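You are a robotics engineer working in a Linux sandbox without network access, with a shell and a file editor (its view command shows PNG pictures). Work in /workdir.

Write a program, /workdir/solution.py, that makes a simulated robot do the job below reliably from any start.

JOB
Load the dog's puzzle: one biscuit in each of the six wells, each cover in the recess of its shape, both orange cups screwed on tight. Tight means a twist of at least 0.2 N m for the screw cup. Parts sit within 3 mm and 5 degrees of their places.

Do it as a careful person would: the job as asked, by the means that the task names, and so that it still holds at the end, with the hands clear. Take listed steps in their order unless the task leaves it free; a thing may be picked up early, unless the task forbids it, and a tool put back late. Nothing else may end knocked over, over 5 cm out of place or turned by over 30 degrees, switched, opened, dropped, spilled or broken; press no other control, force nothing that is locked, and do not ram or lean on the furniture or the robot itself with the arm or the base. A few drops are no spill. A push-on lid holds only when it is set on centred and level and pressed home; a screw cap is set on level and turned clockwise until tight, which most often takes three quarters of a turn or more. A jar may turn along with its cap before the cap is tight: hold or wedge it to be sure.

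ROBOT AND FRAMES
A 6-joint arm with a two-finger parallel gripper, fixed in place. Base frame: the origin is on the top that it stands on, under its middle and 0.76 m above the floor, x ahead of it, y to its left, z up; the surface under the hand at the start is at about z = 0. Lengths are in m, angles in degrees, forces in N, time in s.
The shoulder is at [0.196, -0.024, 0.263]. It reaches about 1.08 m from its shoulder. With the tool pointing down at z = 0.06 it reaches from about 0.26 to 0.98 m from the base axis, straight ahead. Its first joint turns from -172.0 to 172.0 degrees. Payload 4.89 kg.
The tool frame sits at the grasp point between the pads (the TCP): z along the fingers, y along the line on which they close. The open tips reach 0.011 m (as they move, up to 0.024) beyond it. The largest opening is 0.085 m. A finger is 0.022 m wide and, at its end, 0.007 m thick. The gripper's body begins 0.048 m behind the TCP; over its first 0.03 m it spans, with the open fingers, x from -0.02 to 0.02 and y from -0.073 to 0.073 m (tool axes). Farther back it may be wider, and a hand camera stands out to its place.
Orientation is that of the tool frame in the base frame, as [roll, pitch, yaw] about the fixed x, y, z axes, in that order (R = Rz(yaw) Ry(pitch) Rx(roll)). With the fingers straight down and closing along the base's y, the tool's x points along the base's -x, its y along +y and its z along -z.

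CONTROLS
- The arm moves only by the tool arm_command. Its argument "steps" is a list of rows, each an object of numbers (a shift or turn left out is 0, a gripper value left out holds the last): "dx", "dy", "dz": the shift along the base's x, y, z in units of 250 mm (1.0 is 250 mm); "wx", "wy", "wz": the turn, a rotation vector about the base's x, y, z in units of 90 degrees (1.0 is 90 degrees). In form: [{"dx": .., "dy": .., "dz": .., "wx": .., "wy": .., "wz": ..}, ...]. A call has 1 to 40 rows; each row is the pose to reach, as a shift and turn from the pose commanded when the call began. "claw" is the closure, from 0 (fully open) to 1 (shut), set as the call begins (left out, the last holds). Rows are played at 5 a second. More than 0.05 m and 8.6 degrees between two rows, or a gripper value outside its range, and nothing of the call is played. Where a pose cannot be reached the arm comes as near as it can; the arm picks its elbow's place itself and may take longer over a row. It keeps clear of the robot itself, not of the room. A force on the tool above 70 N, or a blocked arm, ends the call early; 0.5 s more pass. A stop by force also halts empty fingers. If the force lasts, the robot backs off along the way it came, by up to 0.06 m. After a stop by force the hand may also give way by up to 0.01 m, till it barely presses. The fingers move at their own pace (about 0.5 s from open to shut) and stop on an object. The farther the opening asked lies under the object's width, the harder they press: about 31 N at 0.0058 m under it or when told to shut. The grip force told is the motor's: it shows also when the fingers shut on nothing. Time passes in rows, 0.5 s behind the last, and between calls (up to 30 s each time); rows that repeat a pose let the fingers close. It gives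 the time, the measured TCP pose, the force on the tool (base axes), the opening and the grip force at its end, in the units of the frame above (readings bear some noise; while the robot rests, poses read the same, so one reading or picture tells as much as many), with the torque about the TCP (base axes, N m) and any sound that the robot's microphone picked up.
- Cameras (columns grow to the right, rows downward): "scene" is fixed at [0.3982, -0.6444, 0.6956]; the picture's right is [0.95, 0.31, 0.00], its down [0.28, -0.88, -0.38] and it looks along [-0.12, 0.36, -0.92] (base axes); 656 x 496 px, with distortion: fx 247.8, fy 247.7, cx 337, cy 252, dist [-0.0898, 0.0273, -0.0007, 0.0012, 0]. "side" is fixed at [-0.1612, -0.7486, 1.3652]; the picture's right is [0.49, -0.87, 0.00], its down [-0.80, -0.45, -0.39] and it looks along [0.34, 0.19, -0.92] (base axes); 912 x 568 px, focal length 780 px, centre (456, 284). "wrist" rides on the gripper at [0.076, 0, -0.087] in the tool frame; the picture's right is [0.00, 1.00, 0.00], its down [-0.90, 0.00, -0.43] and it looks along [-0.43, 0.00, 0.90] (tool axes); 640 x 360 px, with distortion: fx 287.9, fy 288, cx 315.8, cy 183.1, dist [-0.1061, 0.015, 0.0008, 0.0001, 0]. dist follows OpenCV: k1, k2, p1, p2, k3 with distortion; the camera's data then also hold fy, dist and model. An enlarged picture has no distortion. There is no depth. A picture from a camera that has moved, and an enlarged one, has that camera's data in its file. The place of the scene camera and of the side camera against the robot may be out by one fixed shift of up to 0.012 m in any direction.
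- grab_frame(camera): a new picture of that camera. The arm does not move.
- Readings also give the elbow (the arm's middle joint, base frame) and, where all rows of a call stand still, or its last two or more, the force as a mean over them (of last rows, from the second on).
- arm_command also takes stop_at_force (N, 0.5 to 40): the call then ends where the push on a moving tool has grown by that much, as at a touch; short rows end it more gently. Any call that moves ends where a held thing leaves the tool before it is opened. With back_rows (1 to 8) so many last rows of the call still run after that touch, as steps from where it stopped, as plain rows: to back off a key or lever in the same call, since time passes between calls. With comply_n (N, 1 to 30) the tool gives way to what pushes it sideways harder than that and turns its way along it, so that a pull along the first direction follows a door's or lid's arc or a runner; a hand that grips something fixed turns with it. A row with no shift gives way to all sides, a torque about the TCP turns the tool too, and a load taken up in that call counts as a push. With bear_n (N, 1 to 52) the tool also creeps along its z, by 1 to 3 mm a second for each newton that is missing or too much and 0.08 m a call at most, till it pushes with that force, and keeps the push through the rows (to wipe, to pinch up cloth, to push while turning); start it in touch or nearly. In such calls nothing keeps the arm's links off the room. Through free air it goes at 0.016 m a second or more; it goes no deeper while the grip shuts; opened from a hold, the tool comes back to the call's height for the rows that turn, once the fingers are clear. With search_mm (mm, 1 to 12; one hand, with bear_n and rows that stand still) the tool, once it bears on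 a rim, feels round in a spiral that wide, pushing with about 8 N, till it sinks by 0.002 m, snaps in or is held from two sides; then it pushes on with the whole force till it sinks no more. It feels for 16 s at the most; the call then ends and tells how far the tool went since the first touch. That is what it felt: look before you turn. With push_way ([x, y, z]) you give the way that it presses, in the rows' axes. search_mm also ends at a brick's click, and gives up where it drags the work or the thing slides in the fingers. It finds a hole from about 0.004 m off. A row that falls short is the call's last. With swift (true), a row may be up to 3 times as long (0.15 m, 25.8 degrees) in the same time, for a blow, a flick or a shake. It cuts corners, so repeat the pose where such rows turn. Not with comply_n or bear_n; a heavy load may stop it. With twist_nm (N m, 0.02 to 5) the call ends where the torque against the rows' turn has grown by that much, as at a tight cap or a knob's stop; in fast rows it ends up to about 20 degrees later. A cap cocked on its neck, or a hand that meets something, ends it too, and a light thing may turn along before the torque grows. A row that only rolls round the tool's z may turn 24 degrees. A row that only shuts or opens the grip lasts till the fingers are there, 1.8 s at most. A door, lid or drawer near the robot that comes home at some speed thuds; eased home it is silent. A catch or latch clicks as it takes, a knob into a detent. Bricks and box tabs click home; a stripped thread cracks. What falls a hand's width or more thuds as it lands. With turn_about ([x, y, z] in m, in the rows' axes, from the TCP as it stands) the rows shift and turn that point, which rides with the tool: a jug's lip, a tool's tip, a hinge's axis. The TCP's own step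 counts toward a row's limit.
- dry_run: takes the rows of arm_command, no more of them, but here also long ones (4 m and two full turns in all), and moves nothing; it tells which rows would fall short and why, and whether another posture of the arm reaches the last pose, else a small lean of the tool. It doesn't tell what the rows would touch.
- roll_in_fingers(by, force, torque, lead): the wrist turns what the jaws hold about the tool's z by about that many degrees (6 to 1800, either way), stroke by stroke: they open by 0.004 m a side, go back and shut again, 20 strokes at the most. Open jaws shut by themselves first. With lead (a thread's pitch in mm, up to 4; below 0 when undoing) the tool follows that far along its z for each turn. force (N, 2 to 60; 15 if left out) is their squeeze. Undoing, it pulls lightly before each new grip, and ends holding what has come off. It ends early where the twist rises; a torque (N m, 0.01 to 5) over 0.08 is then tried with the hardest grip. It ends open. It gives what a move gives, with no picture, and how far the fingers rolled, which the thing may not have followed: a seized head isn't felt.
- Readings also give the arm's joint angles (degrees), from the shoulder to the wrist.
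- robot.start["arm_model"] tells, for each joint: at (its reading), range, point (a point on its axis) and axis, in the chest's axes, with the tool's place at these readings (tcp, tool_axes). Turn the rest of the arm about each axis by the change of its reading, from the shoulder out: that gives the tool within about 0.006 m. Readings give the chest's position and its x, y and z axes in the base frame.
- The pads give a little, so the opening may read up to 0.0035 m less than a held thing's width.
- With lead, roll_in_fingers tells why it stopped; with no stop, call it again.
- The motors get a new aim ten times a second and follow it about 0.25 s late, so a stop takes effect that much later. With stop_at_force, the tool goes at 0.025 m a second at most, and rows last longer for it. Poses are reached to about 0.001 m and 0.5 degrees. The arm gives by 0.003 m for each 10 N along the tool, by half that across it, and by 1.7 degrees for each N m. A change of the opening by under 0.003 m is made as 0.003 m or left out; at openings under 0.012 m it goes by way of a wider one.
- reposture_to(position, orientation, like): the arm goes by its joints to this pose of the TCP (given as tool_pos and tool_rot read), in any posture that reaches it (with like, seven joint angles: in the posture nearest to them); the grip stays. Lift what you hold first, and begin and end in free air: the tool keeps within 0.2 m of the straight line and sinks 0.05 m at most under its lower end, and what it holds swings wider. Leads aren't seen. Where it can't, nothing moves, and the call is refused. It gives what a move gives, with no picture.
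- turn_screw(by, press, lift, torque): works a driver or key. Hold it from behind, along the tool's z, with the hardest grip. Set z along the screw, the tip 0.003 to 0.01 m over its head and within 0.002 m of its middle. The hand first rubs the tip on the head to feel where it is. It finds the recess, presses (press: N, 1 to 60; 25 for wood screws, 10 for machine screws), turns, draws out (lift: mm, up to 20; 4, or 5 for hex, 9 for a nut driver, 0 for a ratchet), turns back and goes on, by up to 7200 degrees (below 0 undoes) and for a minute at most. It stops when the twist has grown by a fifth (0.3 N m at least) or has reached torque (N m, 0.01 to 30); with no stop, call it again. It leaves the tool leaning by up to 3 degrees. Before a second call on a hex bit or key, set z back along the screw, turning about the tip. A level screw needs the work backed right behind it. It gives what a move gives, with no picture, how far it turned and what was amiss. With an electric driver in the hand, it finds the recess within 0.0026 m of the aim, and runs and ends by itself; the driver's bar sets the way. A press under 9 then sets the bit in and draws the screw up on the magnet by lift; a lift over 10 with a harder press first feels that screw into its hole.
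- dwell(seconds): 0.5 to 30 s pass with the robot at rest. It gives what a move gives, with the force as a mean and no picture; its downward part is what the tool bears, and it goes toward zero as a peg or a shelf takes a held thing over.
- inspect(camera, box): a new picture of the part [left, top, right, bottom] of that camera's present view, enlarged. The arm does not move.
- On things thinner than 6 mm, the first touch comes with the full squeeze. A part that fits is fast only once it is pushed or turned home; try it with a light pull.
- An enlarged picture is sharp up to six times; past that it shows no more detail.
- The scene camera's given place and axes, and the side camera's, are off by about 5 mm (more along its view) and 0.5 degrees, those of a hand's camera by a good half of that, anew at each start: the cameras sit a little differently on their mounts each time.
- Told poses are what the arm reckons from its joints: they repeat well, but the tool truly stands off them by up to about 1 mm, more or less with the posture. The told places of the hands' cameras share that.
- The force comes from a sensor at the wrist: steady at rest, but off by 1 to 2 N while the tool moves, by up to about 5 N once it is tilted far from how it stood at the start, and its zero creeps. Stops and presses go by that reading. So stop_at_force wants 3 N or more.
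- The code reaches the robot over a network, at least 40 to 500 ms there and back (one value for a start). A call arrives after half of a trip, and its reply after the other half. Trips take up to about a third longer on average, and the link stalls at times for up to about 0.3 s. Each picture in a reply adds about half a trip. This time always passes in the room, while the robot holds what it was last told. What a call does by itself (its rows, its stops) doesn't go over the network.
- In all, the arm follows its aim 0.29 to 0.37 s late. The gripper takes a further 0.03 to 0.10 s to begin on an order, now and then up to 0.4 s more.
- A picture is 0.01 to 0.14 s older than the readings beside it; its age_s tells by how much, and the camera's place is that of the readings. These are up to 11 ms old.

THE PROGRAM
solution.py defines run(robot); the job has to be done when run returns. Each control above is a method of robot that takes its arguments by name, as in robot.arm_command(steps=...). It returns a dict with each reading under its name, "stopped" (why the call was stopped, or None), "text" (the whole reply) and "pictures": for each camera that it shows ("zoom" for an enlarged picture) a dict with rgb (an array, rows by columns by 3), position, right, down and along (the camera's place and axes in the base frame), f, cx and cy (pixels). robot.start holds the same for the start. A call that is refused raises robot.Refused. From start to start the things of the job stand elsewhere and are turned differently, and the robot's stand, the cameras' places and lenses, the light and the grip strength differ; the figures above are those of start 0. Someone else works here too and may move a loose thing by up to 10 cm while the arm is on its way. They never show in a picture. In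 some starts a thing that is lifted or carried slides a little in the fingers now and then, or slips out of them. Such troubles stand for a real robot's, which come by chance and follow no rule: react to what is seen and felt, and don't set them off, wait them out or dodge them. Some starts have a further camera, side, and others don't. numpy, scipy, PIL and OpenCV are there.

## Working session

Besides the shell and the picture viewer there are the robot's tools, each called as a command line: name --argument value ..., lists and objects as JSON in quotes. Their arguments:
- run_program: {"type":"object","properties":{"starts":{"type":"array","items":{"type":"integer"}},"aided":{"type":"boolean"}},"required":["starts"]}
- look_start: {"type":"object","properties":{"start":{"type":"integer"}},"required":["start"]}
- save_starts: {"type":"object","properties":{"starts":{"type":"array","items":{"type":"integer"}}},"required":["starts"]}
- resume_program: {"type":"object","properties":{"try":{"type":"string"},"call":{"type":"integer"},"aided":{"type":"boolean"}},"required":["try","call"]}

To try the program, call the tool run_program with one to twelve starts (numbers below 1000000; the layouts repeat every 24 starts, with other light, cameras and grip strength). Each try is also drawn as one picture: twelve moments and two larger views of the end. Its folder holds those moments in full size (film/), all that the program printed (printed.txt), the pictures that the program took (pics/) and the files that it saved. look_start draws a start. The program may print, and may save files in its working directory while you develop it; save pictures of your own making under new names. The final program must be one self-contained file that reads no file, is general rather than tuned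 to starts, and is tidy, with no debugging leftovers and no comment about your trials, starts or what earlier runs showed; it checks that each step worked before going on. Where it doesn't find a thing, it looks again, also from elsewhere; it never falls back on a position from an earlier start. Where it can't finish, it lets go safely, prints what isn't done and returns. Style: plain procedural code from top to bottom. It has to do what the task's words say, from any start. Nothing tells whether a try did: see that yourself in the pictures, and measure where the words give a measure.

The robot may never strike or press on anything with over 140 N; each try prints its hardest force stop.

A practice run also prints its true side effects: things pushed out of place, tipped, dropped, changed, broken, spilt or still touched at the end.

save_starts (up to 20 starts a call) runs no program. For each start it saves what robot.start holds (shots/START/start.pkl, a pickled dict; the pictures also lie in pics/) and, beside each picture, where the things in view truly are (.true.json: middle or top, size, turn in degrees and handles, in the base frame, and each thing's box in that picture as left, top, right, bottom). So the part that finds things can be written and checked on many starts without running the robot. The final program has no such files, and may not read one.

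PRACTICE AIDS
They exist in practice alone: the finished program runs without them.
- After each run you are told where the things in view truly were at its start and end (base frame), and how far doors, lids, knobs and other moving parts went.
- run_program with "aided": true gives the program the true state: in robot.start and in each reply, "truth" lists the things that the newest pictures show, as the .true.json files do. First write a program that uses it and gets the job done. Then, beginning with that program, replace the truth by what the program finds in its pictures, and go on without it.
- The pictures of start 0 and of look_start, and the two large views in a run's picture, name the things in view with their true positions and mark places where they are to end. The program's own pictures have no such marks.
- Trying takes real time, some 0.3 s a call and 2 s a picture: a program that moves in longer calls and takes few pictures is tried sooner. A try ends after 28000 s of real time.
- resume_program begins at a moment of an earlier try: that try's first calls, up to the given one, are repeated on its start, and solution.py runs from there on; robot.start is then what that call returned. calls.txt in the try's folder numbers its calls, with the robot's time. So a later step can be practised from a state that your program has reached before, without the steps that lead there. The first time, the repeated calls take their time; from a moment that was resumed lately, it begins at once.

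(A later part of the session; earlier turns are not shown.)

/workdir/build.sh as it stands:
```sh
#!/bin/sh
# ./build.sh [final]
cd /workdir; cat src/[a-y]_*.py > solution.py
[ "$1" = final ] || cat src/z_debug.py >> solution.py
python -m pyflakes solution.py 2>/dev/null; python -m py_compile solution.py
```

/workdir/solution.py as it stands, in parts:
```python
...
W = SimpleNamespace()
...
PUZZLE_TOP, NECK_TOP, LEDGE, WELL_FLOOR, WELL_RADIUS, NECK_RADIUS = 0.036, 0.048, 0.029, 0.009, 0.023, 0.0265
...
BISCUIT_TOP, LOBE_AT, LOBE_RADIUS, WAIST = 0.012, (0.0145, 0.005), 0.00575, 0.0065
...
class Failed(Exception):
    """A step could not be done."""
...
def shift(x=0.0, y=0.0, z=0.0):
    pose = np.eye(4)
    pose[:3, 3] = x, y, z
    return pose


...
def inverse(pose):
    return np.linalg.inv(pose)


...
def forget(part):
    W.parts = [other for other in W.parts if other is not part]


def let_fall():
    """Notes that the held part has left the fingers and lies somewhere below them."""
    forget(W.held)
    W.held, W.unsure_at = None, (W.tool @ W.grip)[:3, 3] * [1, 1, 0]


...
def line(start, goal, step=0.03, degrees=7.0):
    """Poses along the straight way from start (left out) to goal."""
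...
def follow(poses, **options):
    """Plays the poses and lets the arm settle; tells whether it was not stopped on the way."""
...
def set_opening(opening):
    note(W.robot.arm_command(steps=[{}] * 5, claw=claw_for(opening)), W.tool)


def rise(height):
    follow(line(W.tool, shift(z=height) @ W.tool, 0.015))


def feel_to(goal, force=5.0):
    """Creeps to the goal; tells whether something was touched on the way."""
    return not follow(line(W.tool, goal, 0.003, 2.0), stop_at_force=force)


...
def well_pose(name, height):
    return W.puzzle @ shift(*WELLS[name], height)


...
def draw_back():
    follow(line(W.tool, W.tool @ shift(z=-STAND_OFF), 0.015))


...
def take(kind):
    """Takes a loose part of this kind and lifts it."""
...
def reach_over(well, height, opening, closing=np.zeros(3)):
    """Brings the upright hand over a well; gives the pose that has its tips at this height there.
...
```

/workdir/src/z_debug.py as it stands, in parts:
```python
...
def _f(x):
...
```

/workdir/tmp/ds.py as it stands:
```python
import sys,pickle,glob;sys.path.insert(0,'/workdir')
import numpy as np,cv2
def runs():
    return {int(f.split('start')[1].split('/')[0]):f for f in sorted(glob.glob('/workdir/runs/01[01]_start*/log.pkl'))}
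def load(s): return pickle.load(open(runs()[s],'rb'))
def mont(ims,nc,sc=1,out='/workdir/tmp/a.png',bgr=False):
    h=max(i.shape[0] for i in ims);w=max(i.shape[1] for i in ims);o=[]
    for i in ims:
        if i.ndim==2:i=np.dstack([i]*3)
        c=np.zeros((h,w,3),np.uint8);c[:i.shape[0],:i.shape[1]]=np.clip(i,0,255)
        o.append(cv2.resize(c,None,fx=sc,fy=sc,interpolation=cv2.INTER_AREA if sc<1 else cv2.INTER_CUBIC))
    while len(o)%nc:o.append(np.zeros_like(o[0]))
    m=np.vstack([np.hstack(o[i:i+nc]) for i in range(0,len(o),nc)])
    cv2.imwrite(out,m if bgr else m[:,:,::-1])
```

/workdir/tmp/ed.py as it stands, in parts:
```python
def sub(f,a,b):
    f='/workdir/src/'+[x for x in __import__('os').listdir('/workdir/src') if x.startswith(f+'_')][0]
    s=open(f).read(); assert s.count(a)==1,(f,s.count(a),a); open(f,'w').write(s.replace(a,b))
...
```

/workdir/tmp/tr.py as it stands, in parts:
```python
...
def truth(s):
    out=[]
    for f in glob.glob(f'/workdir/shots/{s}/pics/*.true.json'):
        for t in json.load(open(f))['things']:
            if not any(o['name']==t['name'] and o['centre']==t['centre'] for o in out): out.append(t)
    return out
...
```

```bash
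cd /workdir; cat src/g_card.py src/h_job.py src/z_debug.py; cat tmp/q4.py tmp/x_depth.py
```

```text
# ---------------------------------------------------------------- making room to work

# Nearer to the first joint than this, the arm is folded too tight to feel its way.
NEAREST = 0.32


def outlines_on_table():
    """Points round the boards and the parts that lie on the table."""
    things = [(part.pose, part.kind) for part in loose() if part.score > 0.45 and not on_puzzle(part.pose[:3, 3])]
    things += [(pose, name) for name, pose in W.props.items() if name != "plate"]
    return np.vstack([apply(pose, EDGES[name][:, :3]) for pose, name in things] + [W.arm.axis])


def shoulder_gap(card):
    """The least room between the card and the shoulder while the arm works round the puzzle."""
    middle = np.degrees(np.arctan2(W.puzzle[1, 3] - W.arm.axis[1], W.puzzle[0, 3] - W.arm.axis[0]))
    upper = np.vstack([arm_spheres(pose_of([swing, 0.5, 0.1, 0, 0, 0]))[0]
                       for swing in np.arange(max(-110, middle - 80), middle + 45, 3)])
    return (gap_to(placed(card, [card_solid()])[0], upper[:, :3]) - upper[:, 3]).min()


def look_at_card():
    """Measures the card anew; it may have stayed behind on its slide, or turned."""
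    middle = apply(W.card, [0, CARD_LEAN / 2, CARD_TOP / 2])
    poses = np.array([W.card @ shift(along, back) @ turn(z=yaw) for along, back, yaw
                      in product(np.linspace(-0.14, 0.14, 29), np.linspace(-0.02, 0.02, 5), range(-12, 13, 3))])
    views = [snap() for aside in (-0.25, 0.25)
             if look_at(middle, 0.42, W.card[:3, :3] @ [aside, 0.4, -1], facing=-W.card[:3, 1], strictness=0.7)]
    return bool(views) and spot_card(views, poses)


def outward(card):
    """1 if the card's x axis points away from the robot, else -1."""
    return np.sign((card[:3, 3] - W.arm.axis) @ card[:3, 0])


def slide_card(goal):
    """Pinches the card's top edge, as near its middle as the arm can, and slides the card to the goal."""
    for _ in range(3):
        if not look_at_card():
            continue
        if distance(W.card, goal) < 0.008:
            return
        card, way = W.card, goal[:3, 3] - W.card[:3, 3]
        for along, yaw in product(outward(card) * np.array([0, 0.045, 0.09]), (0, 180)):
            edge = card @ CARD_FACE @ shift(along, SHEET - 0.002, -0.0015)
            pinch = edge @ turn(x=-90) @ turn(z=yaw) @ POINTING_DOWN
            if travel(pinch @ shift(z=-0.045), 0.035, then=[pinch, shift(*way) @ pinch]):
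                if not feel_to(pinch, 3.0):
                    set_opening(0.0)
                    feel_to(shift(*way) @ W.tool, 10.0)
                    W.card = shift(*(W.tool - pinch)[:2, 3]) @ card
                    set_opening(0.035)
                follow(line(W.tool, W.tool @ shift(z=-0.06), 0.015))
                break
    if not look_at_card() or distance(W.card, goal) > 0.02:
        print("The card could not be slid to its place.")


def make_room():
    """Where the shoulder would sweep through the card, slides the card aside; it goes back at the end."""
    if W.card is None or shoulder_gap(W.card) > 0.002:
        return
    survey(max(lookouts()[:2], key=np.linalg.norm), 0.36, props=True)
    look_at_card()
    things = np.vstack([outlines_on_table(), apply(W.puzzle, EDGES["puzzle sketch"][:, :3])])
    for back in (0.004, 0.012, 0.022):
        goals = [W.card @ shift(outward(W.card) * along, back) for along in np.arange(0.01, 0.155, 0.005)]
        goal = next((goal for goal in goals if shoulder_gap(goal) > 0.012), goals[-1])
        if gap_to(placed(goal, [card_solid()])[0], things).min() > 0.008:
            break
    W.card_home = W.card
    slide_card(goal)


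def put_card_back():
    if W.card_home is not None:
        slide_card(W.card_home)


def range_of(well, puzzle):
    return np.linalg.norm((apply(puzzle, [*WELLS[well], 0]) - W.arm.axis)[:2])


def puzzle_can_slide(goal):
    """Whether the puzzle's way to the goal is clear, with room left for the hand beside the card."""
    things, rim = outlines_on_table(), EDGES["puzzle sketch"][:, :3] * [1, 1, 0]
    least = min(0.008, gap_to_puzzle(things).min() - 0.001)
    return all(gap_to(placed(pose, puzzle_solids())[0], things).min() > least
               and all(gap_to(solid, apply(pose, rim)).min() > 0.02 for solid in STAND + card_solids())
               for pose in line(W.puzzle, goal, 0.02))


def slide_puzzle(goal):
    """Slides the puzzle to the goal by the neck that is farther from the robot."""
    neck = max(NECKS, key=lambda neck: range_of(neck, W.puzzle))
    look_into(neck)
    pose = reach_over(neck, BY_NECK.height, BY_NECK.opening, unit((goal - W.puzzle)[:3, 3]))
    if not feel_to(pose) and squeeze(BY_NECK):
        grip = inverse(W.tool) @ W.puzzle
        feel_to(shift(z=W.puzzle[2, 3] - goal[2, 3]) @ goal @ inverse(grip), 25.0)
        set_puzzle(W.tool @ grip)
    set_opening(BY_NECK.opening)
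    draw_back()
    look_into(neck)


def bring_in_reach(well):
    """If this well is too near the robot, slides the puzzle out as little as will do for all wells."""
    if range_of(well, W.puzzle) > NEAREST - 0.005:
        return
    goals = sorted(pose_grid(W.puzzle, 0.13, 0.01, range(-20, 21, 5)),
                   key=lambda goal: distance(goal, W.puzzle) + 0.001 * angle_between(goal, W.puzzle))
    for goal in goals:
        if min(range_of(name, goal) for name in WELLS) > NEAREST and puzzle_can_slide(goal):
            if W.puzzle_home is None:
                W.puzzle_home = W.puzzle
            slide_puzzle(goal)
            return


def put_puzzle_back():
    home, W.puzzle_home = W.puzzle_home, None
    if home is not None and puzzle_can_slide(home):
        slide_puzzle(home)


# ---------------------------------------------------------------- loading the puzzle

TIGHT_TWIST = 0.32


def line_up(goals_now):
    """Carries the held part over its place and measures both again till they agree.

    goals_now gives the tool poses that would put the part in its place; the chosen one is returned.
    """
    def over(goal):
        return shift(z=CARRY_HEIGHT + 0.001 - (goal @ W.grip)[2, 3]) @ goal

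    def awkwardness(goal):
        return 180 - tilt_of(goal) + 2 * tilt_of(goal @ W.grip) + 0.1 * wrist_turn(goal)

    just_found = False
    for _ in range(5):
        spheres, solids = hand_spheres(W.hold.opening), obstacles()
        for goal in sorted(goals_now(), key=awkwardness):
            if clearance(shift(z=0.008) @ goal, spheres, solids) > 0 and travel(over(goal), then=[goal]):
                break
        else:
            W.unsure_at = W.puzzle[:3, 3]
            raise Failed(f"there is no clear way to bring the {W.held.kind} to its place")
        check_grip()
        if not check_puzzle() and not just_found:
            find_puzzle_again()
            just_found = True
            continue
        for better in goals_now():
            if distance(better, goal) < 0.006 and angle_between(better, goal) < 5:
                follow(line(W.tool, shift(z=0.014) @ better, 0.008, 2.0))
                return better
    raise Failed(f"the {W.held.kind} could not be lined up with its place")


def lower_into(goals_now, slack):
    """Lowers the held part till it is within `slack` of the depth of its place, feeling for the hole if need be."""
    for _ in range(4):
        goal = line_up(goals_now)
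        feel_to(goal, 4.0)
        if W.tool[2, 3] - goal[2, 3] > slack:
            note(W.robot.arm_command(steps=[{}] * 3, bear_n=8, search_mm=4, push_way=[0, 0, -1]))
        if W.tool[2, 3] - goal[2, 3] < slack:
            return
        rise(0.02)
    raise Failed(f"the {W.held.kind} would not go into its place")


def top_over(well, height):
    """Touches what sits on a well with the shut fingers; gives how far its top is over this height."""
    pose = reach_over(well, height, 0.0)
    feel_to(shift(z=-0.006) @ pose, 3.0)
    top = W.tool[2, 3] - pose[2, 3]
    rise(0.025)
    return top


def holds_biscuit(well, faintest):
    """Looks straight into a well, and notes the biscuit if one lies in it.

    The floor of an empty well shows only soft shadows. A biscuit has small dark dots or, if it lies upside down,
    at least an outline sharper than `faintest`.
    """
    def near_well():
        return [part for part in loose("biscuit") if np.linalg.norm((part.pose - floor)[:2, 3]) < 0.03]

    look_into(well)
    floor = well_pose(well, WELL_FLOOR)
    view = snap_close(floor[:3, 3], 0.034)
    x, y = np.meshgrid(*[np.linspace(-0.02, 0.02, 161)] * 2)
    grey = sample(view.image, project(view, apply(floor, np.dstack([x, y, np.full_like(x, BISCUIT_TOP)])))).mean(axis=2)
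    dots = cv2.GaussianBlur(grey, (0, 0), 4) - cv2.GaussianBlur(grey, (0, 0), 2)
    edges = abs(cv2.GaussianBlur(grey, (0, 0), 3) - cv2.GaussianBlur(grey, (0, 0), 1.5))
    if dots[np.hypot(x, y) < 0.013].max() < 0.088 and np.percentile(edges[np.hypot(x, y) < 0.0175], 95) < faintest:
        return False
    pose, _ = search("sunk biscuit", [view], pose_grid(floor, 0.004, 0.001, range(0, 180, 4)), 0.0012, 0.0005)
    if refine("sunk biscuit", [view], pose, 0.001)[1] < 0.6:
        survey(floor[:3, 3], 0.2)
        if any(measure_part(part, [close_look(part)]) for part in near_well()):
            return False
    for part in near_well():
        forget(part)
    W.parts.append(SimpleNamespace(kind="biscuit", pose=pose, score=1.0, well=well, misses=[]))
    return True


def load_biscuit(well):
    def goals_now():
        """The biscuit over the middle of the well, and the finger tips just over what they are too wide for."""
        rim = NECK_TOP if well in NECKS else LEDGE if W.hold is BY_WAIST else PUZZLE_TOP
        middle, tip = apply(W.grip, [0, 0, BISCUIT_TOP / 2]), tip_reach(W.opening)
        goals = []
        for yaw, lean in product(range(0, 360, 30), range(-64, 65, 8)):
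            pose = turn(z=yaw) @ turn(y=lean) @ POINTING_DOWN @ shift(*-middle)
            lowest = apply(pose, [[x, 0, tip] for x in (-HALF_FINGER, HALF_FINGER)])[:, 2].min()
            goals.append(well_pose(well, rim + 0.001 - lowest) @ pose)
        return [goal for goal in goals if tilt_of(goal @ W.grip) < 36]

    if W.dropped and holds_biscuit(well, 0.024):
        return
    take("biscuit")
    lower_into(goals_now, 0.0025)
    dropped, W.dropped = W.dropped, True
    let_fall()
    set_opening(W.hold.opening)
    draw_back()
    if not holds_biscuit(well, 0.013):
        raise Failed("the biscuit does not lie in its well")
    W.dropped, W.unsure_at = dropped, None


def fit_cover(kind):
    def goals_now():
        sides = COVERS[kind][0] or 12
        return [well_pose(kind, LEDGE - 0.002) @ turn(z=360 * side / sides) @ inverse(W.grip) for side in range(sides)]

    take(kind)
    cover = W.held
    lower_into(goals_now, 0.005)
    release()
    if not -0.003 < top_over(kind, LEDGE + KNOB_TOP) < 0.0018:
        raise Failed("the cover does not sit down in its recess")
    cover.well = kind


def twist_tight():
    """Turns the cup in small steps, bearing on it to hold the puzzle, till the wrist reads a tight twist."""
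    twist = 0.0
    set_opening(0.0)
    if abs(W.opening - BY_RIM.width) < 0.004:
        note(W.robot.arm_command(steps=[{}] * 3, bear_n=10))
        slack = W.reply["moment"][2]
        for _ in range(16):
            note(W.robot.arm_command(steps=[{"wz": -3 / 90}] * 3, bear_n=10))
            twist = W.reply["moment"][2] - slack
            if twist > TIGHT_TWIST or W.reply["stopped"]:
                break
    set_opening(BY_RIM.opening)
    draw_back()
    return twist > TIGHT_TWIST


def roll_cup(neck, cup, degrees):
    """Rolls the cup on its neck till the twist rises or, turned the other way, till it comes off."""
    if feel_to(reach_over(neck, cup.pose[2, 3] - W.puzzle[2, 3] + BY_RIM.height + 0.002, BY_RIM.opening)):
        draw_back()
        raise Failed("the fingers met something beside the cup")
    limit = {"torque": 0.14} if degrees > 0 else {}
    note(W.robot.roll_in_fingers(by=degrees, force=25, lead=CUP_PITCH_MM * int(np.sign(degrees)), **limit))


def screw_cup(neck):
    def goals_now():
        return [well_pose(neck, NECK_TOP - 0.008) @ turn(z=yaw) @ inverse(W.grip) for yaw in range(0, 360, 30)]

    cup = next((part for part in W.parts if part.kind == "cup" and part.well == neck), None)
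    if cup is None:
        take("cup")
        cup = W.held
        lower_into(goals_now, 0.005)
        cup.well = neck
        release()
    else:
        look_into(neck)
    roll_cup(neck, cup, 720)
    cup.pose = well_pose(neck, CUP_HOME)
    tight = twist_tight()
    check_puzzle()
    top = top_over(neck, CUP_HOME + CUP_TOP)
    if tight and abs(top) < 0.0018:
        return
    cup.pose = well_pose(neck, CUP_HOME + top)
    if tight or top > 0.0065:
        roll_cup(neck, cup, -720)
        set_opening(BY_RIM.opening)
    if tight or not -0.004 < top < 0.0065:
        cup.well = None
    raise Failed("the cup is not screwed down tight")


def screw_last_cup(neck):
    """The puzzle is slid by this neck, so it goes back to its own place before the neck is capped."""
    put_puzzle_back()
    screw_cup(neck)


def attempt(step, well, tries=7):
    """Does one step of the job, beginning it anew after a mishap; tells whether it worked."""
    for _ in range(tries):
        try:
            tidy_hand()
            bring_in_reach(well)
            step(well)
            return True
        except (Failed, W.robot.Refused) as trouble:
            print(f"At the {well} well: {trouble}.")
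            if isinstance(trouble, Missing):
                break
    return False


def load_puzzle(undone):
    """Does the steps in the order that the card gives, striking each from `undone` once it is checked."""
    find_scene()
    make_room()
    calibrate_camera()
    for place in lookouts()[:2]:
        survey(place, 0.36, props=True)
    # The wells farthest from the biscuits come first, so that no biscuit is carried over a full well.
    source = np.median([part.pose[:3, 3] for part in loose("biscuit")[:6]] or [W.arm.axis], axis=0)
    wells = sorted(WELLS, key=lambda well: -np.linalg.norm(well_pose(well, 0)[:3, 3] - source))
    for well in wells + wells:
        if ("biscuit", well) in undone and attempt(load_biscuit, well):
            undone.remove(("biscuit", well))
    for well in COVERS:
        if ("biscuit", well) not in undone and attempt(fit_cover, well):
            undone.remove(("cover", well))
    inner, outer = sorted(NECKS, key=lambda neck: range_of(neck, W.puzzle))
    for well, step in ((inner, screw_cup), (outer, screw_last_cup)):
        if ("biscuit", well) not in undone and attempt(step, well):
            undone.remove(("cup", well))


def run(robot):
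    vars(W).update(robot=robot, arm=arm_measures(robot.start), random=np.random.default_rng(0), mountings=[],
                   mount_error=np.eye(4), puzzle=None, puzzle_home=None, card=None, card_home=None, props={},
                   prop_scores={}, parts=[], held=None, unsure_at=None, dropped=False)
    note(robot.start)
    W.lens = make_view(robot.start["pictures"]["wrist"])
    undone = [(thing, well) for well in WELLS for thing in ("biscuit", "cup" if well in NECKS else "cover")]
    for step in (lambda: load_puzzle(undone), tidy_hand, put_card_back, lambda: rise(0.06)):
        try:
            step()
        except (Failed, robot.Refused) as trouble:
            print(f"Stopped: {trouble}.")
    for thing, well in undone:
        print(f"Not done: the {thing} of the {well} well.")
    if not undone:
        print("The puzzle is loaded.")


# ---- development harness (not part of the final program)
import pickle as _pk, time as _time
np.set_printoptions(precision=1, suppress=True, linewidth=220)
_log = open("log.txt", "w"); _depth = [0]; _dump = []; _truth = {}
def _f(x):
    if isinstance(x, np.ndarray) and x.shape == (4, 4):
        return f"<{x[0,3]*1e3:.1f} {x[1,3]*1e3:.1f} {x[2,3]*1e3:.1f} y{np.degrees(np.arctan2(x[1,0],x[0,0])):.1f} t{min(tilt_of(x),180-tilt_of(x)):.1f}>"
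    if isinstance(x, np.ndarray): return str(x * 1e3) if x.size < 7 else f"arr{x.shape}"
    if isinstance(x, (float, np.floating)): return f"{x:.4g}"
    if isinstance(x, SimpleNamespace): return f"{x.kind}{_f(x.pose)}s{x.score:.2f}" if hasattr(x, "kind") else f"v{getattr(x,'n','')}"
    if isinstance(x, Hold): return {BY_ENDS: "ends", BY_CORNERS: "corners", BY_WAIST: "waist", BY_KNOB: "knob"}.get(x, "cup")
    if isinstance(x, (tuple, list)): return "(" + ",".join(map(_f, x[:8])) + ")"
    return "fn" if callable(x) else str(x)
def _w(*a): print(" " * _depth[0], *a, file=_log, flush=True)
def _wrap(name, quiet_in=(), short=None, silent=False):
    g = globals()[name]
    def f(*a, **k):
        mute = silent or any(n in _stack for n in quiet_in)
        if not mute and short is None: _w(f"[{W.reply.get('t',0) if hasattr(W,'reply') else 0:.0f}s #{_calls[0]}]", name, *map(_f, a))
        _stack.append(name); _depth[0] += 1
        try: r = g(*a, **k)
        except Failed as e:
            if not mute and not getattr(e, "told", 0): _w("FAILED", name, e); e.told = 1
            raise
        finally: _stack.pop(); _depth[0] -= 1
        if not mute and short is not None: _w(name, short(a, r))
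        elif not mute and r is not None: _w(" ->", name, _f(r))
        return r
    globals()[name] = f
_stack = []; _calls = [0]
def _true_held():
    if not _truth.get("t") or W.held is None: return ""
    c = apply(W.tool @ W.grip, [0, 0, {"biscuit": .006, "cup": .0115}.get(W.held.kind, .0155)])
    t = min(_truth["t"], key=lambda t: np.linalg.norm(np.array(t["centre"]) - c))
    return f"TRUE {t['name']} d{(np.array(t['centre']) - c) * 1e3} tilt {t.get('tilt')} yaw {t.get('yaw')} est {_f(W.tool @ W.grip)}"
for _n in "find_scene make_room slide_card calibrate_camera survey load_biscuit fit_cover screw_cup take line_up find_puzzle_again twist_tight slide_puzzle".split(): _wrap(_n)
for _n in "parts_in note_props check_puzzle".split(): _wrap(_n, silent=True)
_wrap("search", ("parts_in", "note_props", "check_grip"), lambda a, r: f"{a[0]} {_f(a[1])} {_f(r)}")
_wrap("refine", ("parts_in",), lambda a, r: f"{a[0]} {_f(r)}")
_wrap("note_parts", (), lambda a, r: " ".join(f"{p.kind[:3]}({p.pose[0,3]*1e3:.0f},{p.pose[1,3]*1e3:.0f} {p.score:.2f})" for p in W.parts if not p.well))
_wrap("approach", (), lambda a, r: f"{_f(r)} {posture_of(r[1])}")
_wrap("look_at", (), lambda a, r: f"{r} {posture_of(W.tool)}")
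_wrap("holds_biscuit", (), lambda a, r: f"{a[0]} {r}")
_wrap("measure_part", (), lambda a, r: f"{r}")
_wrap("top_over", (), lambda a, r: f"{a[0]} {r*1e3:.1f}")
_wrap("feel_to", (), lambda a, r: f"{r} goal {_f(a[0])} at {_f(W.tool)} F {W.reply['wrist_force']}")
_wrap("check_grip", (), lambda a, r: f"grip {_f(W.grip)} {W.opening} {_true_held()}")
_wrap("set_opening", (), lambda a, r: f"{a[0]:.4f} -> {W.opening} {W.reply['grasp_force']}N")
_mv = make_view
def make_view(picture):
    v = _mv(picture); v.n = _calls[0]
    _dump.append(dict(n=v.n, stack=list(_stack), pic={k: x for k, x in picture.items() if k != "rgb"}, tool=W.tool, opening=W.opening,
                      he=W.mount_error, puzzle=W.puzzle, card=W.card, props=dict(W.props), grip=W.grip.copy() if W.held else None, white=getattr(W, "white", None),
                      held=W.held.kind if W.held else None, parts=[(p.kind, p.pose, p.score, p.well) for p in W.parts], truth=_truth.get("t")))
    return v
_SKIP = ("t:", "tool_rot", "joint", "elbow", "chest", "wrist_force", "picture")
class _Robot:
    def __init__(s, r): s.r = r; s.start = r.start; s.Refused = r.Refused
    def __getattr__(s, n):
        def f(**k):
            _calls[0] += 1
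            if W.reply.get("t", 0) > 1500: raise RuntimeError("dev time cap")
            try: r = getattr(s.r, n)(**k)
            except s.Refused as e: _w("REFUSED", n, e); raise
            if r.get("truth"): _truth["t"] = r["truth"]
            tx = " ".join(l for l in r["text"].split("\n") if not l.startswith(_SKIP))
            hp = [l for l in r["text"].split("\n") if "hardest press" in l]
            if hp and hp != _truth.get("hp"):
                _truth["hp"] = hp; _w("!! PRESS", f"#{_calls[0]}", n, hp, "joints", r.get("joint angles"), "from", W.reply.get("joint angles"), r["tool_pos"], _stack); print("PRESS", hp)
            if n == "roll_in_fingers" or "search_mm" in k: _w("!!", f"#{_calls[0]}", n, tx[:700])
            elif "bear_n" in k: _w("bear", r["tool_pos"], r["tool_rot"][2], r["moment"], r.get("mean force"), r["stopped"] or "")
            elif (r.get("stopped") and "as was asked" not in r["stopped"]) or "out of reach" in tx or "sound" in tx or "thud" in tx or "heard" in tx:
                _w("!!", f"#{_calls[0]}", n, tx[:400])
            if n == "dry_run" and "would fall short" in r["text"]: _w("dry:", r["text"][:130].replace("\n", " "))
            return r
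        return f
_run = run
def run(robot):
    t0, c0 = _time.time(), _time.process_time()
    try: _run(_Robot(robot))
    finally:
        _w("END", f"robot {W.reply.get('t')} real {_time.time() - t0:.0f} cpu {_time.process_time() - c0:.0f} calls {_calls[0]} pics {len(_dump)}")
        _pk.dump(_dump, open("dump.pkl", "wb"))
import re,glob,numpy as np
WELLS = {"square": (-0.088, 0.045), "pentagon": (0.088, 0.045), "round": (-0.088, -0.045),"hexagon": (0.088, -0.045), "far neck": (0.0, 0.045), "near neck": (0.0, -0.045)}
import sys
R=[]
for f in sorted(sum((glob.glob(f'/workdir/runs/{p}_*/log.txt') for p in sys.argv[1:]),[])):
    puz=b=ap=lu=None
    for l in open(f):
        num=lambda s:[float(x) for x in re.findall(r'-?\d+\.?\d*',s.split('<')[1].split('>')[0])]
        if 'refine puzzle' in l: puz=num(l)
        if 'refine sunk' in l: b=num(l); sh=float(l.split(',')[-1].strip(')\n'))
        if 'approach (' in l: ap=l.split('(')[1].split(',')[0]
        if 'TRUE bone' in l: tl=float(re.search(r'tilt (\d+)',l).group(1))
        if '-> line_up' in l: lu=num(l)
        if 'holds_biscuit' in l and 'True' in l:
            w=l.split('holds_biscuit ')[1].rsplit(' ',1)[0]; a=np.radians(puz[3]); x,y=np.array(WELLS[w])*1e3
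            d=np.array(b[:2])-[puz[0]+x*np.cos(a)-y*np.sin(a),puz[1]+x*np.sin(a)+y*np.cos(a)]
            R.append((np.hypot(*d),w,ap,lu[4],tl,sh,f.split('/')[3]))
d=np.array([r[0] for r in R]); print(len(d),np.percentile(d,[10,25,50,75,90,95,100]).round(1),(d>3).mean().round(2),(d>2.5).mean().round(2))
for lab,sel in (('neck',[r for r in R if 'neck' in r[1]]),('cover',[r for r in R if 'neck' not in r[1]]),('lean',[r for r in R if r[3]>10]),('upright',[r for r in R if r[3]<=10]),('waist',[r for r in R if r[2]=='waist'])):
    d=np.array([r[0] for r in sel]); print(lab,len(d),np.percentile(d,[25,50,75,90,100]).round(1),(d>3).mean().round(2))
for r in sorted(R)[-25:]: print(round(r[0],1),*r[1:])

def load_puzzle(undone):
    undone.clear()
    find_scene(); make_room(); calibrate_camera()
    for well in ("near neck",):
        look_into(well)
        pose = reach_over(well, WELL_FLOOR + BISCUIT_TOP, 0.0)
        for dx, dy in ((0, 0), (0.002, 0), (-0.002, 0), (0.004, 0), (-0.004, 0), (0.006, 0), (-0.006, 0), (0, 0.002), (0, -0.002), (0, 0.004), (0, -0.004)):
            p = pose @ shift(dx, dy)
            follow(line(W.tool, shift(z=0.02) @ p, 0.01))
            t = feel_to(shift(z=-0.009) @ p, 3.0)
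            print(well, dx, dy, t, "tip z", round((W.tool[2, 3] - pose[2, 3] + 0.021) * 1e3, 1), W.reply["wrist_force"], W.opening)
            rise(0.015)
        rise(0.05)
```

```bash
cd /workdir; cat tmp/ed.py tmp/lib.py tmp/tr.py tmp/sh.py; python - <<'E'
import sys; sys.path.insert(0,'tmp')
from tr import truth
t=truth(0)
print(t if not isinstance(t,dict) else {k:v for k,v in t.items()})
E
```

```text
def sub(f,a,b):
    f='/workdir/src/'+[x for x in __import__('os').listdir('/workdir/src') if x.startswith(f+'_')][0]
    s=open(f).read(); assert s.count(a)==1,(f,s.count(a),a); open(f,'w').write(s.replace(a,b))
def subfn(f,name,new):
    import re
    f='/workdir/src/'+[x for x in __import__('os').listdir('/workdir/src') if x.startswith(f+'_')][0]
    s=open(f).read(); i=s.index(f'def {name}('); m=re.search(r'\n\n\n(?=\S)|\n*\Z',s[i:]); 
    open(f,'w').write(s[:i]+new.strip('\n')+s[i+m.start():] if new else s[:i]+s[i+m.end():])
import sys,glob,types,pickle,json,os,time
from ds import *
src=''.join(open(f).read() for f in sorted(glob.glob('/workdir/src/[a-y]_*.py')))
exec(compile(src,'sol','exec'),globals())
np.set_printoptions(precision=2,suppress=True,linewidth=200)
def run_dir(name): return sorted(glob.glob(f'/workdir/runs/{name}*'))[-1]
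def dump(name):
    d=run_dir(name); D=pickle.load(open(d+'/dump.pkl','rb'))
    P=[f for f in sorted(glob.glob(d+'/pics/*.png'),key=lambda f:int(os.path.basename(f).split('_')[0])) if 'wrist' in f or 'zoom' in f]
    js=[json.load(open(f[:-4]+'.json')) for f in P]
    k=0
    for e in D:
        for j in range(k,len(P)):
            c=js[j]; c=c.get('camera',c) if isinstance(c.get('camera'),dict) else c
            if np.allclose(c['position'],e['pic']['position'],atol=2e-4) and abs(c['f']-e['pic']['f'])<1: e['file']=P[j];k=j+1;break
    return D
def restore(e,start=None):
    vars(W).update(random=np.random.default_rng(0),mount_error=e['he'],puzzle=e['puzzle'],card=e['card'],props=dict(e['props']),prop_scores={},white=e['white'],
       parts=[SimpleNamespace(kind=k,pose=p,score=s,well=w,misses=[]) for k,p,s,w in e['parts']],held=None,unsure_at=None,dropped=False,puzzle_home=None,opening=e['opening'],reading=e['tool'],tool=e['tool'],mountings=[],grip=e['grip'])
    if not hasattr(W,'arm'): W.arm=arm_measures(pickle.load(open('/workdir/shots/0/start.pkl','rb')))
    if e['held']: W.held=min((p for p in W.parts if p.kind==e['held']),key=lambda p:(p.well is not None,-p.score))
    rgb=cv2.imread(e['file'])[:,:,::-1].copy()
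    v=make_view({**e['pic'],'rgb':rgb});v.rgb=rgb;return v
def draw(v,model,pose,im=None,col=(255,0,255),screens=[]):
    im=v.rgb.copy() if im is None else im
    e=unhidden(EDGES[model],pose,v,screens);p=apply(pose,e[:,:3]);n=e[:,3:6]@pose[:3,:3].T
    for q in project(v,p[facing_right(e,p,n,v)]):cv2.circle(im,(int(q[0]*8),int(q[1]*8)),12,col,-1,cv2.LINE_AA,3)
    return im
def yaw_of(p):return np.degrees(np.arctan2(p[1,0],p[0,0]))
def wrap(a,p=360):return (a+p/2)%p-p/2
def fp(x): return f"<{x[0,3]*1e3:.1f} {x[1,3]*1e3:.1f} {x[2,3]*1e3:.1f} y{yaw_of(x):.1f} t{min(tilt_of(x),180-tilt_of(x)):.1f}>"
import json,glob,numpy as np
def truth(s):
    out=[]
    for f in glob.glob(f'/workdir/shots/{s}/pics/*.true.json'):
        for t in json.load(open(f))['things']:
            if not any(o['name']==t['name'] and o['centre']==t['centre'] for o in out): out.append(t)
    return out
if __name__=='__main__':
  names=set()
  for s in range(24):
    T=truth(s)
    names|={(t['name'],tuple(t['size'])) for t in T}
    p=[t for t in T if t['name']=='dog puzzle'][0]
    b=[t for t in T if t['name']=='bone biscuit']
    c=[t for t in T if 'cover' in t['name'] and 'board' not in t['name'] or 'cup' in t['name']]
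    r=lambda t:np.hypot(*t['centre'][:2])
    a=lambda t:np.degrees(np.arctan2(t['centre'][1],t['centre'][0]))
    print(s,p['centre'],p['yaw'],'nb',len(b),'tilt',[t['tilt'] for t in b if t['tilt']],'r %.2f-%.2f'%(min(map(r,b)),max(map(r,b))),'az %.0f..%.0f'%(min(map(a,b)),max(map(a,b))),'| nc',len(c),'tilt',[(t['name'],t['tilt']) for t in c if t['tilt']],'r %.2f-%.2f'%(min(map(r,c)),max(map(r,c))),'az %.0f..%.0f'%(min(map(a,c)),max(map(a,c))), 'zmin',min(t['foot_top_z'][0] for t in T))
  for n in sorted(names):print(n)
# sh.py run ncol scale n1 n2 ... (ranges a-b)
from lib import *
D=dump(sys.argv[1]); want=[]
for a in sys.argv[4:]:
    lo,hi=(a.split('-')*2)[:2] if '-' in a else (a,a)
    want+=[e for e in D if int(lo)<=e['n']<=int(hi) and 'file' in e]
ims=[]
for e in want:
    im=cv2.imread(e['file'])[:,:,::-1].copy(); im=cv2.resize(im,(640,360),interpolation=cv2.INTER_AREA)
    cv2.putText(im,f"{e['n']} {e['stack'][-1] if e['stack'] else ''}",(5,25),0,0.8,(255,255,0),2); ims.append(im)
mont(ims,int(sys.argv[2]),float(sys.argv[3]))
[{'name': 'dog puzzle', 'centre': [0.329, -0.508, 0.024], 'size': [0.28, 0.195, 0.048], 'yaw': -85.0, 'tilt': 0, 'foot_top_z': [0.0, 0.048], 'box': [290, 208, 485, 325]}, {'name': 'bone biscuit', 'centre': [0.331, -0.182, 0.016], 'size': [0.041, 0.022, 0.012], 'yaw': 133.0, 'tilt': 0, 'foot_top_z': [0.01, 0.022], 'box': [552, 253, 579, 276]}, {'name': 'bone biscuit', 'centre': [0.204, -0.285, 0.006], 'size': [0.041, 0.022, 0.012], 'yaw': -162.0, 'tilt': 0, 'foot_top_z': [0.0, 0.012], 'box': [525, 184, 544, 212]}, {'name': 'bone biscuit', 'centre': [0.41, -0.092, 0.016], 'size': [0.041, 0.022, 0.012], 'yaw': -1.0, 'tilt': 0, 'foot_top_z': [0.01, 0.022], 'box': [578, 283, 600, 304]}, {'name': 'bone biscuit', 'centre': [0.229, -0.089, 0.011],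 'size': [0.041, 0.022, 0.012], 'yaw': -92.0, 'tilt': 36, 'foot_top_z': [0.0, 0.022], 'box': [619, 205, 646, 219]}, {'name': 'bone biscuit', 'centre': [0.232, -0.166, 0.015], 'size': [0.041, 0.022, 0.012], 'yaw': 57.0, 'tilt': 31, 'foot_top_z': [-0.001, 0.03], 'box': [582, 204, 610, 227]}, {'name': 'bone biscuit', 'centre': [0.285, -0.239, 0.016], 'size': [0.041, 0.022, 0.012], 'yaw': 74.0, 'tilt': 0, 'foot_top_z': [0.01, 0.022], 'box': [532, 234, 561, 254]}, {'name': 'square cover', 'centre': [0.298, -0.925, 0.026], 'size': [0.056, 0.056, 0.031], 'yaw': -90.0, 'tilt': 0, 'foot_top_z': [0.01, 0.041], 'box': [103, 236, 147, 268]}, {'name': 'pentagon cover', 'centre': [0.323, -0.714, 0.026], 'size': [0.066, 0.063, 0.031], 'yaw': -8.0, 'tilt': 0, 'foot_top_z': [0.01, 0.041], 'box': [235, 250, 275, 284]}, {'name': 'round cover', 'centre': [0.319, -0.802, 0.026], 'size': [0.06, 0.06, 0.031], 'yaw': -172.0, 'tilt': 0, 'foot_top_z': [0.01, 0.041]}, {'name': 'hexagon cover', 'centre': [0.402, -0.925, 0.026], 'size': [0.066, 0.057, 0.031], 'yaw': -90.0, 'tilt': 0, 'foot_top_z': [0.01, 0.041], 'box': [125, 284, 158, 313]}, {'name': 'screw cup', 'centre': [0.208, -0.767, 0.012], 'size': [0.059, 0.059, 0.023], 'yaw': -128.0, 'tilt': 0, 'foot_top_z': [0.0, 0.023], 'box': [188, 181, 234, 224]}, {'name': 'screw cup', 'centre': [0.402, -0.825, 0.022], 'size': [0.059, 0.059, 0.023], 'yaw': -90.0, 'tilt': 0, 'foot_top_z': [0.01, 0.033]}, {'name': 'cover board', 'centre': [0.35, -0.825, 0.005], 'size': [0.3, 0.21, 0.01], 'yaw': -90.0, 'tilt': 0, 'foot_top_z': [0.0, 0.01], 'box': [91, 219, 284, 320]}]
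```

View /workdir/start0/pics/000_scene.png

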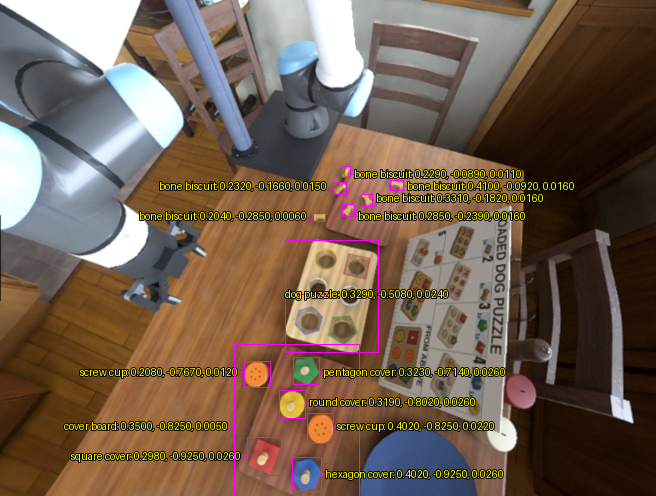

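```bash
cd /workdir; python - <<'E'
import sys; sys.path.insert(0,'tmp')
from ed import *
sub('h','''def load_biscuit(well):
''','''def part_in(well, kind):
    return next((part for part in W.parts if part.kind == kind and part.well == well), None)


def centre_biscuit(well):
    """Draws a biscuit that has bounced aside to the middle of its well, under a light touch of the shut fingers."""
    for _ in range(3):
        biscuit = part_in(well, "biscuit")
        aside = (biscuit.pose - well_pose(well, 0))[:2, 3]
        if np.linalg.norm(aside) < 0.0023:
            return
        top = shift(*aside / 2) @ reach_over(well, WELL_FLOOR + BISCUIT_TOP, 0.0)
        follow(line(W.tool, shift(z=0.012) @ top, 0.01))
        if feel_to(shift(z=-0.003) @ top, 3.0):
            follow(line(W.tool, shift(*-aside) @ W.tool, 0.001), bear_n=3)
        rise(0.04)
        forget(biscuit)
        if not holds_biscuit(well, 0.013):
            raise Failed("the biscuit does not lie in its well")


def load_biscuit(well):
''')
sub('h','''    if W.dropped and holds_biscuit(well, 0.024):
        return
    take("biscuit")
    lower_into(goals_now, 0.0025)
    dropped, W.dropped = W.dropped, True
    let_fall()
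    set_opening(W.hold.opening)
    draw_back()
    if not holds_biscuit(well, 0.013):
        raise Failed("the biscuit does not lie in its well")
    W.dropped, W.unsure_at = dropped, None
''','''    dropped = W.dropped
    if not (dropped and holds_biscuit(well, 0.024)):
        take("biscuit")
        lower_into(goals_now, 0.0025)
        W.dropped = True
        let_fall()
        set_opening(W.hold.opening)
        draw_back()
        if not holds_biscuit(well, 0.013):
            raise Failed("the biscuit does not lie in its well")
        W.unsure_at = None
    centre_biscuit(well)
    W.dropped = dropped
''')
sub('h','''    cup = next((part for part in W.parts if part.kind == "cup" and part.well == neck), None)
''','''    cup = part_in(neck, "cup")
''')
E
cat > tmp/x_nudge.py <<'E'

_hb = holds_biscuit
def holds_biscuit(well, f):
    r = _hb(well, f)
    if r:
        b = part_in(well, "biscuit"); d = inverse(well_pose(well, WELL_FLOOR)) @ b.pose
        t = [t for t in _truth.get("t", []) if t["name"] == "bone biscuit" and np.linalg.norm(np.array(t["centre"][:2]) - b.pose[:2, 3]) < 0.02]
        print(well, _f(d), round(np.hypot(*d[:2, 3]) * 1e3, 1), [{k: v for k, v in x.items() if k not in ("name", "box", "size")} for x in t])
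    return r
_li = lower_into
def lower_into(goals_now, slack):
    _li(goals_now, slack)
    follow(line(W.tool, shift(*(W.tool[:3, 0] * [1, 1, 0] * 0.004 * W.random.choice([-1, 1]))) @ W.tool, 0.002), stop_at_force=4)
def fit_cover(k): pass
def screw_cup(k): pass
def put_card_back(): pass
E
./build.sh; cat tmp/x_nudge.py >> solution.py
```

```text
(no output)
```

run_program --starts '[48,49]' --aided true

```text
start 48: the program ran to its end; ended at 391 s after 239 calls; force stops 0; side effects: none; picture: runs/028_start48/film.png
truly, at the start (base frame, m): dog puzzle middle [0.329, -0.508, 0.024], turned -85.0 degrees; bone biscuit middle [0.331, -0.182, 0.016], turned 133.0 degrees; bone biscuit middle [0.204, -0.285, 0.006], turned -162.0 degrees; bone biscuit middle [0.41, -0.092, 0.016], turned -1.0 degrees; bone biscuit middle [0.229, -0.089, 0.011], turned -92.0 degrees; bone biscuit middle [0.232, -0.166, 0.015], turned 57.0 degrees; bone biscuit middle [0.285, -0.239, 0.016], turned 74.0 degrees; square cover middle [0.298, -0.925, 0.026], turned -90.0 degrees; pentagon cover middle [0.323, -0.714, 0.026], turned -8.0 degrees; round cover middle [0.319, -0.802, 0.026], turned -172.0 degrees; hexagon cover middle [0.402, -0.925, 0.026], turned -90.0 degrees; screw cup middle [0.208, -0.767, 0.012], turned -128.0 degrees; screw cup middle [0.402, -0.825, 0.022], turned -90.0 degrees; biscuit board middle [0.335, -0.196, 0.005], turned -91.0 degrees; leaflet middle [0.597, -0.479, 0.133], turned -88.0 degrees
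truly, at the end (base frame, m): dog puzzle middle [0.329, -0.508, 0.024], turned -85.0 degrees; bone biscuit middle [0.382, -0.591, 0.015], turned 107.0 degrees; bone biscuit middle [0.374, -0.505, 0.015], turned -116.0 degrees; bone biscuit middle [0.284, -0.512, 0.015], turned -50.0 degrees; bone biscuit middle [0.277, -0.423, 0.015], turned 136.0 degrees; bone biscuit middle [0.365, -0.417, 0.015], turned 98.0 degrees; bone biscuit middle [0.292, -0.601, 0.015], turned 60.0 degrees; square cover middle [0.298, -0.925, 0.026], turned -90.0 degrees; pentagon cover middle [0.323, -0.714, 0.026], turned -8.0 degrees; round cover middle [0.319, -0.802, 0.026], turned -172.0 degrees; hexagon cover middle [0.402, -0.925, 0.026], turned -90.0 degrees; screw cup middle [0.208, -0.767, 0.012], turned -128.0 degrees; screw cup middle [0.402, -0.825, 0.022], turned -90.0 degrees; leaflet middle [0.597, -0.479, 0.133], turned -88.0 degrees; biscuit board middle [0.335, -0.196, 0.005], turned -91.0 degrees; cover board middle [0.35, -0.825, 0.005], turned -90.0 degrees
pentagon <-1.0 1.8 0.0 y13.0 t0.0> 2.1 [{'centre': [0.382, -0.591, 0.015], 'yaw': 107.0, 'tilt': 0, 'foot_top_z': [0.009, 0.021]}]
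hexagon <1.9 1.3 0.0 y143.5 t0.0> 2.3 [{'centre': [0.292, -0.601, 0.015], 'yaw': 60.0, 'tilt': 0, 'foot_top_z': [0.009, 0.021]}]
far neck <1.4 2.6 0.0 y149.8 t0.0> 3.0 [{'centre': [0.376, -0.506, 0.015], 'yaw': -116.0, 'tilt': 0, 'foot_top_z': [0.009, 0.021]}]
far neck <0.3 1.0 0.0 y151.4 t0.0> 1.0 [{'centre': [0.374, -0.505, 0.015], 'yaw': -116.0, 'tilt': 0, 'foot_top_z': [0.009, 0.021]}]
near neck <-2.5 0.9 0.0 y36.2 t0.0> 2.7 [{'centre': [0.284, -0.509, 0.015], 'yaw': -50.0, 'tilt': 0, 'foot_top_z': [0.009, 0.021]}]
near neck <-0.4 0.1 0.0 y36.3 t0.0> 0.4 [{'centre': [0.284, -0.512, 0.015], 'yaw': -50.0, 'tilt': 0, 'foot_top_z': [0.009, 0.021]}]
square <0.2 -3.0 0.0 y1.6 t0.0> 3.0 [{'centre': [0.363, -0.417, 0.015], 'yaw': 98.0, 'tilt': 0, 'foot_top_z': [0.009, 0.021]}]
square <0.0 -0.6 0.0 y2.2 t0.0> 0.6 [{'centre': [0.365, -0.417, 0.015], 'yaw': 98.0, 'tilt': 0, 'foot_top_z': [0.009, 0.021]}]
At the round well: the biscuit is no longer where it was.
round <-1.0 0.7 0.0 y41.5 t0.0> 1.2 [{'centre': [0.277, -0.423, 0.015], 'yaw': 136.0, 'tilt': 0, 'foot_top_z': [0.009, 0.021]}]
The puzzle is loaded.

start 49: the program ran to its end; ended at 478 s after 272 calls; force stops 0; side effects: none; picture: runs/028_start49/film.png
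truly, at the start (base frame, m): dog puzzle middle [0.513, -0.367, 0.024], turned 1.0 degrees; bone biscuit middle [0.11, -0.329, 0.016], turned 96.0 degrees; bone biscuit middle [0.117, -0.415, 0.016], turned 132.0 degrees; bone biscuit middle [0.326, -0.491, 0.006], turned -80.0 degrees; bone biscuit middle [0.187, -0.464, 0.012], turned 114.0 degrees; bone biscuit middle [0.165, -0.307, 0.016], turned -40.0 degrees; bone biscuit middle [0.27, -0.493, 0.006], turned 21.0 degrees; square cover middle [0.925, -0.402, 0.026], turned 0.0 degrees; pentagon cover middle [0.737, -0.305, 0.026], turned -44.0 degrees; round cover middle [0.825, -0.402, 0.026], turned 0.0 degrees; hexagon cover middle [0.925, -0.298, 0.026], turned 0.0 degrees; screw cup middle [0.732, -0.45, 0.022], turned 137.0 degrees; screw cup middle [0.825, -0.298, 0.022], turned 0.0 degrees; leaflet middle [0.492, -0.104, 0.133], turned -5.0 degrees; pepper mill middle [0.523, 0.094, 0.09], turned 103.0 degrees; pillar candle middle [0.609, 0.069, 0.067], turned 1.0 degrees
truly, at the end (base frame, m): dog puzzle middle [0.513, -0.367, 0.024], turned 1.0 degrees; bone biscuit middle [0.601, -0.322, 0.015], turned 131.0 degrees; bone biscuit middle [0.602, -0.411, 0.015], turned -176.0 degrees; bone biscuit middle [0.512, -0.413, 0.015], turned -39.0 degrees; bone biscuit middle [0.427, -0.413, 0.02], turned 148.0 degrees; bone biscuit middle [0.513, -0.323, 0.015], turned -18.0 degrees; bone biscuit middle [0.424, -0.323, 0.015], turned 34.0 degrees; square cover middle [0.925, -0.402, 0.026], turned 0.0 degrees; pentagon cover middle [0.737, -0.305, 0.026], turned -44.0 degrees; round cover middle [0.825, -0.402, 0.026], turned 0.0 degrees; hexagon cover middle [0.925, -0.298, 0.026], turned 0.0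 degrees; screw cup middle [0.732, -0.45, 0.022], turned 137.0 degrees; screw cup middle [0.825, -0.298, 0.022], turned 0.0 degrees; leaflet middle [0.511, -0.101, 0.133], turned -6.0 degrees; biscuit board middle [0.215, -0.35, 0.005], turned 0.0 degrees; cover board middle [0.825, -0.35, 0.005], turned 0.0 degrees
pentagon <-2.9 -1.6 0.0 y130.7 t0.0> 3.3 [{'centre': [0.598, -0.324, 0.015], 'yaw': 131.0, 'tilt': 0, 'foot_top_z': [0.009, 0.021]}]
pentagon <-0.1 -0.2 0.0 y130.7 t0.0> 0.2 [{'centre': [0.601, -0.322, 0.015], 'yaw': 131.0, 'tilt': 0, 'foot_top_z': [0.009, 0.021]}]
hexagon <0.0 3.5 0.0 y4.1 t0.0> 3.5 [{'centre': [0.602, -0.408, 0.015], 'yaw': -176.0, 'tilt': 0, 'foot_top_z': [0.009, 0.021]}]
hexagon <-0.3 0.6 0.0 y3.3 t0.0> 0.7 [{'centre': [0.602, -0.411, 0.015], 'yaw': -176.0, 'tilt': 0, 'foot_top_z': [0.009, 0.021]}]
far neck <0.4 -3.0 0.0 y162.0 t0.0> 3.0 [{'centre': [0.513, -0.325, 0.015], 'yaw': -18.0, 'tilt': 0, 'foot_top_z': [0.009, 0.021]}]
far neck <-0.1 -0.2 0.0 y160.8 t0.0> 0.2 [{'centre': [0.513, -0.323, 0.015], 'yaw': -18.0, 'tilt': 0, 'foot_top_z': [0.009, 0.021]}]
near neck <-1.6 -0.5 0.0 y139.6 t0.0> 1.7 [{'centre': [0.512, -0.413, 0.015], 'yaw': -39.0, 'tilt': 0, 'foot_top_z': [0.009, 0.021]}]
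square <-1.7 2.7 0.0 y33.3 t0.0> 3.2 [{'centre': [0.423, -0.321, 0.015], 'yaw': 34.0, 'tilt': 0, 'foot_top_z': [0.009, 0.021]}]
square <-0.5 0.2 0.0 y34.1 t0.0> 0.5 [{'centre': [0.424, -0.323, 0.015], 'yaw': 34.0, 'tilt': 0, 'foot_top_z': [0.009, 0.021]}]
round <2.3 4.1 0.0 y138.5 t0.0> 4.7 [{'centre': [0.429, -0.409, 0.02], 'yaw': 148.0, 'tilt': 90, 'foot_top_z': [0.009, 0.031]}]
round <0.0 0.4 0.0 y138.7 t0.0> 0.4 [{'centre': [0.427, -0.413, 0.02], 'yaw': 148.0, 'tilt': 90, 'foot_top_z': [0.009, 0.031]}]
The puzzle is loaded.
```

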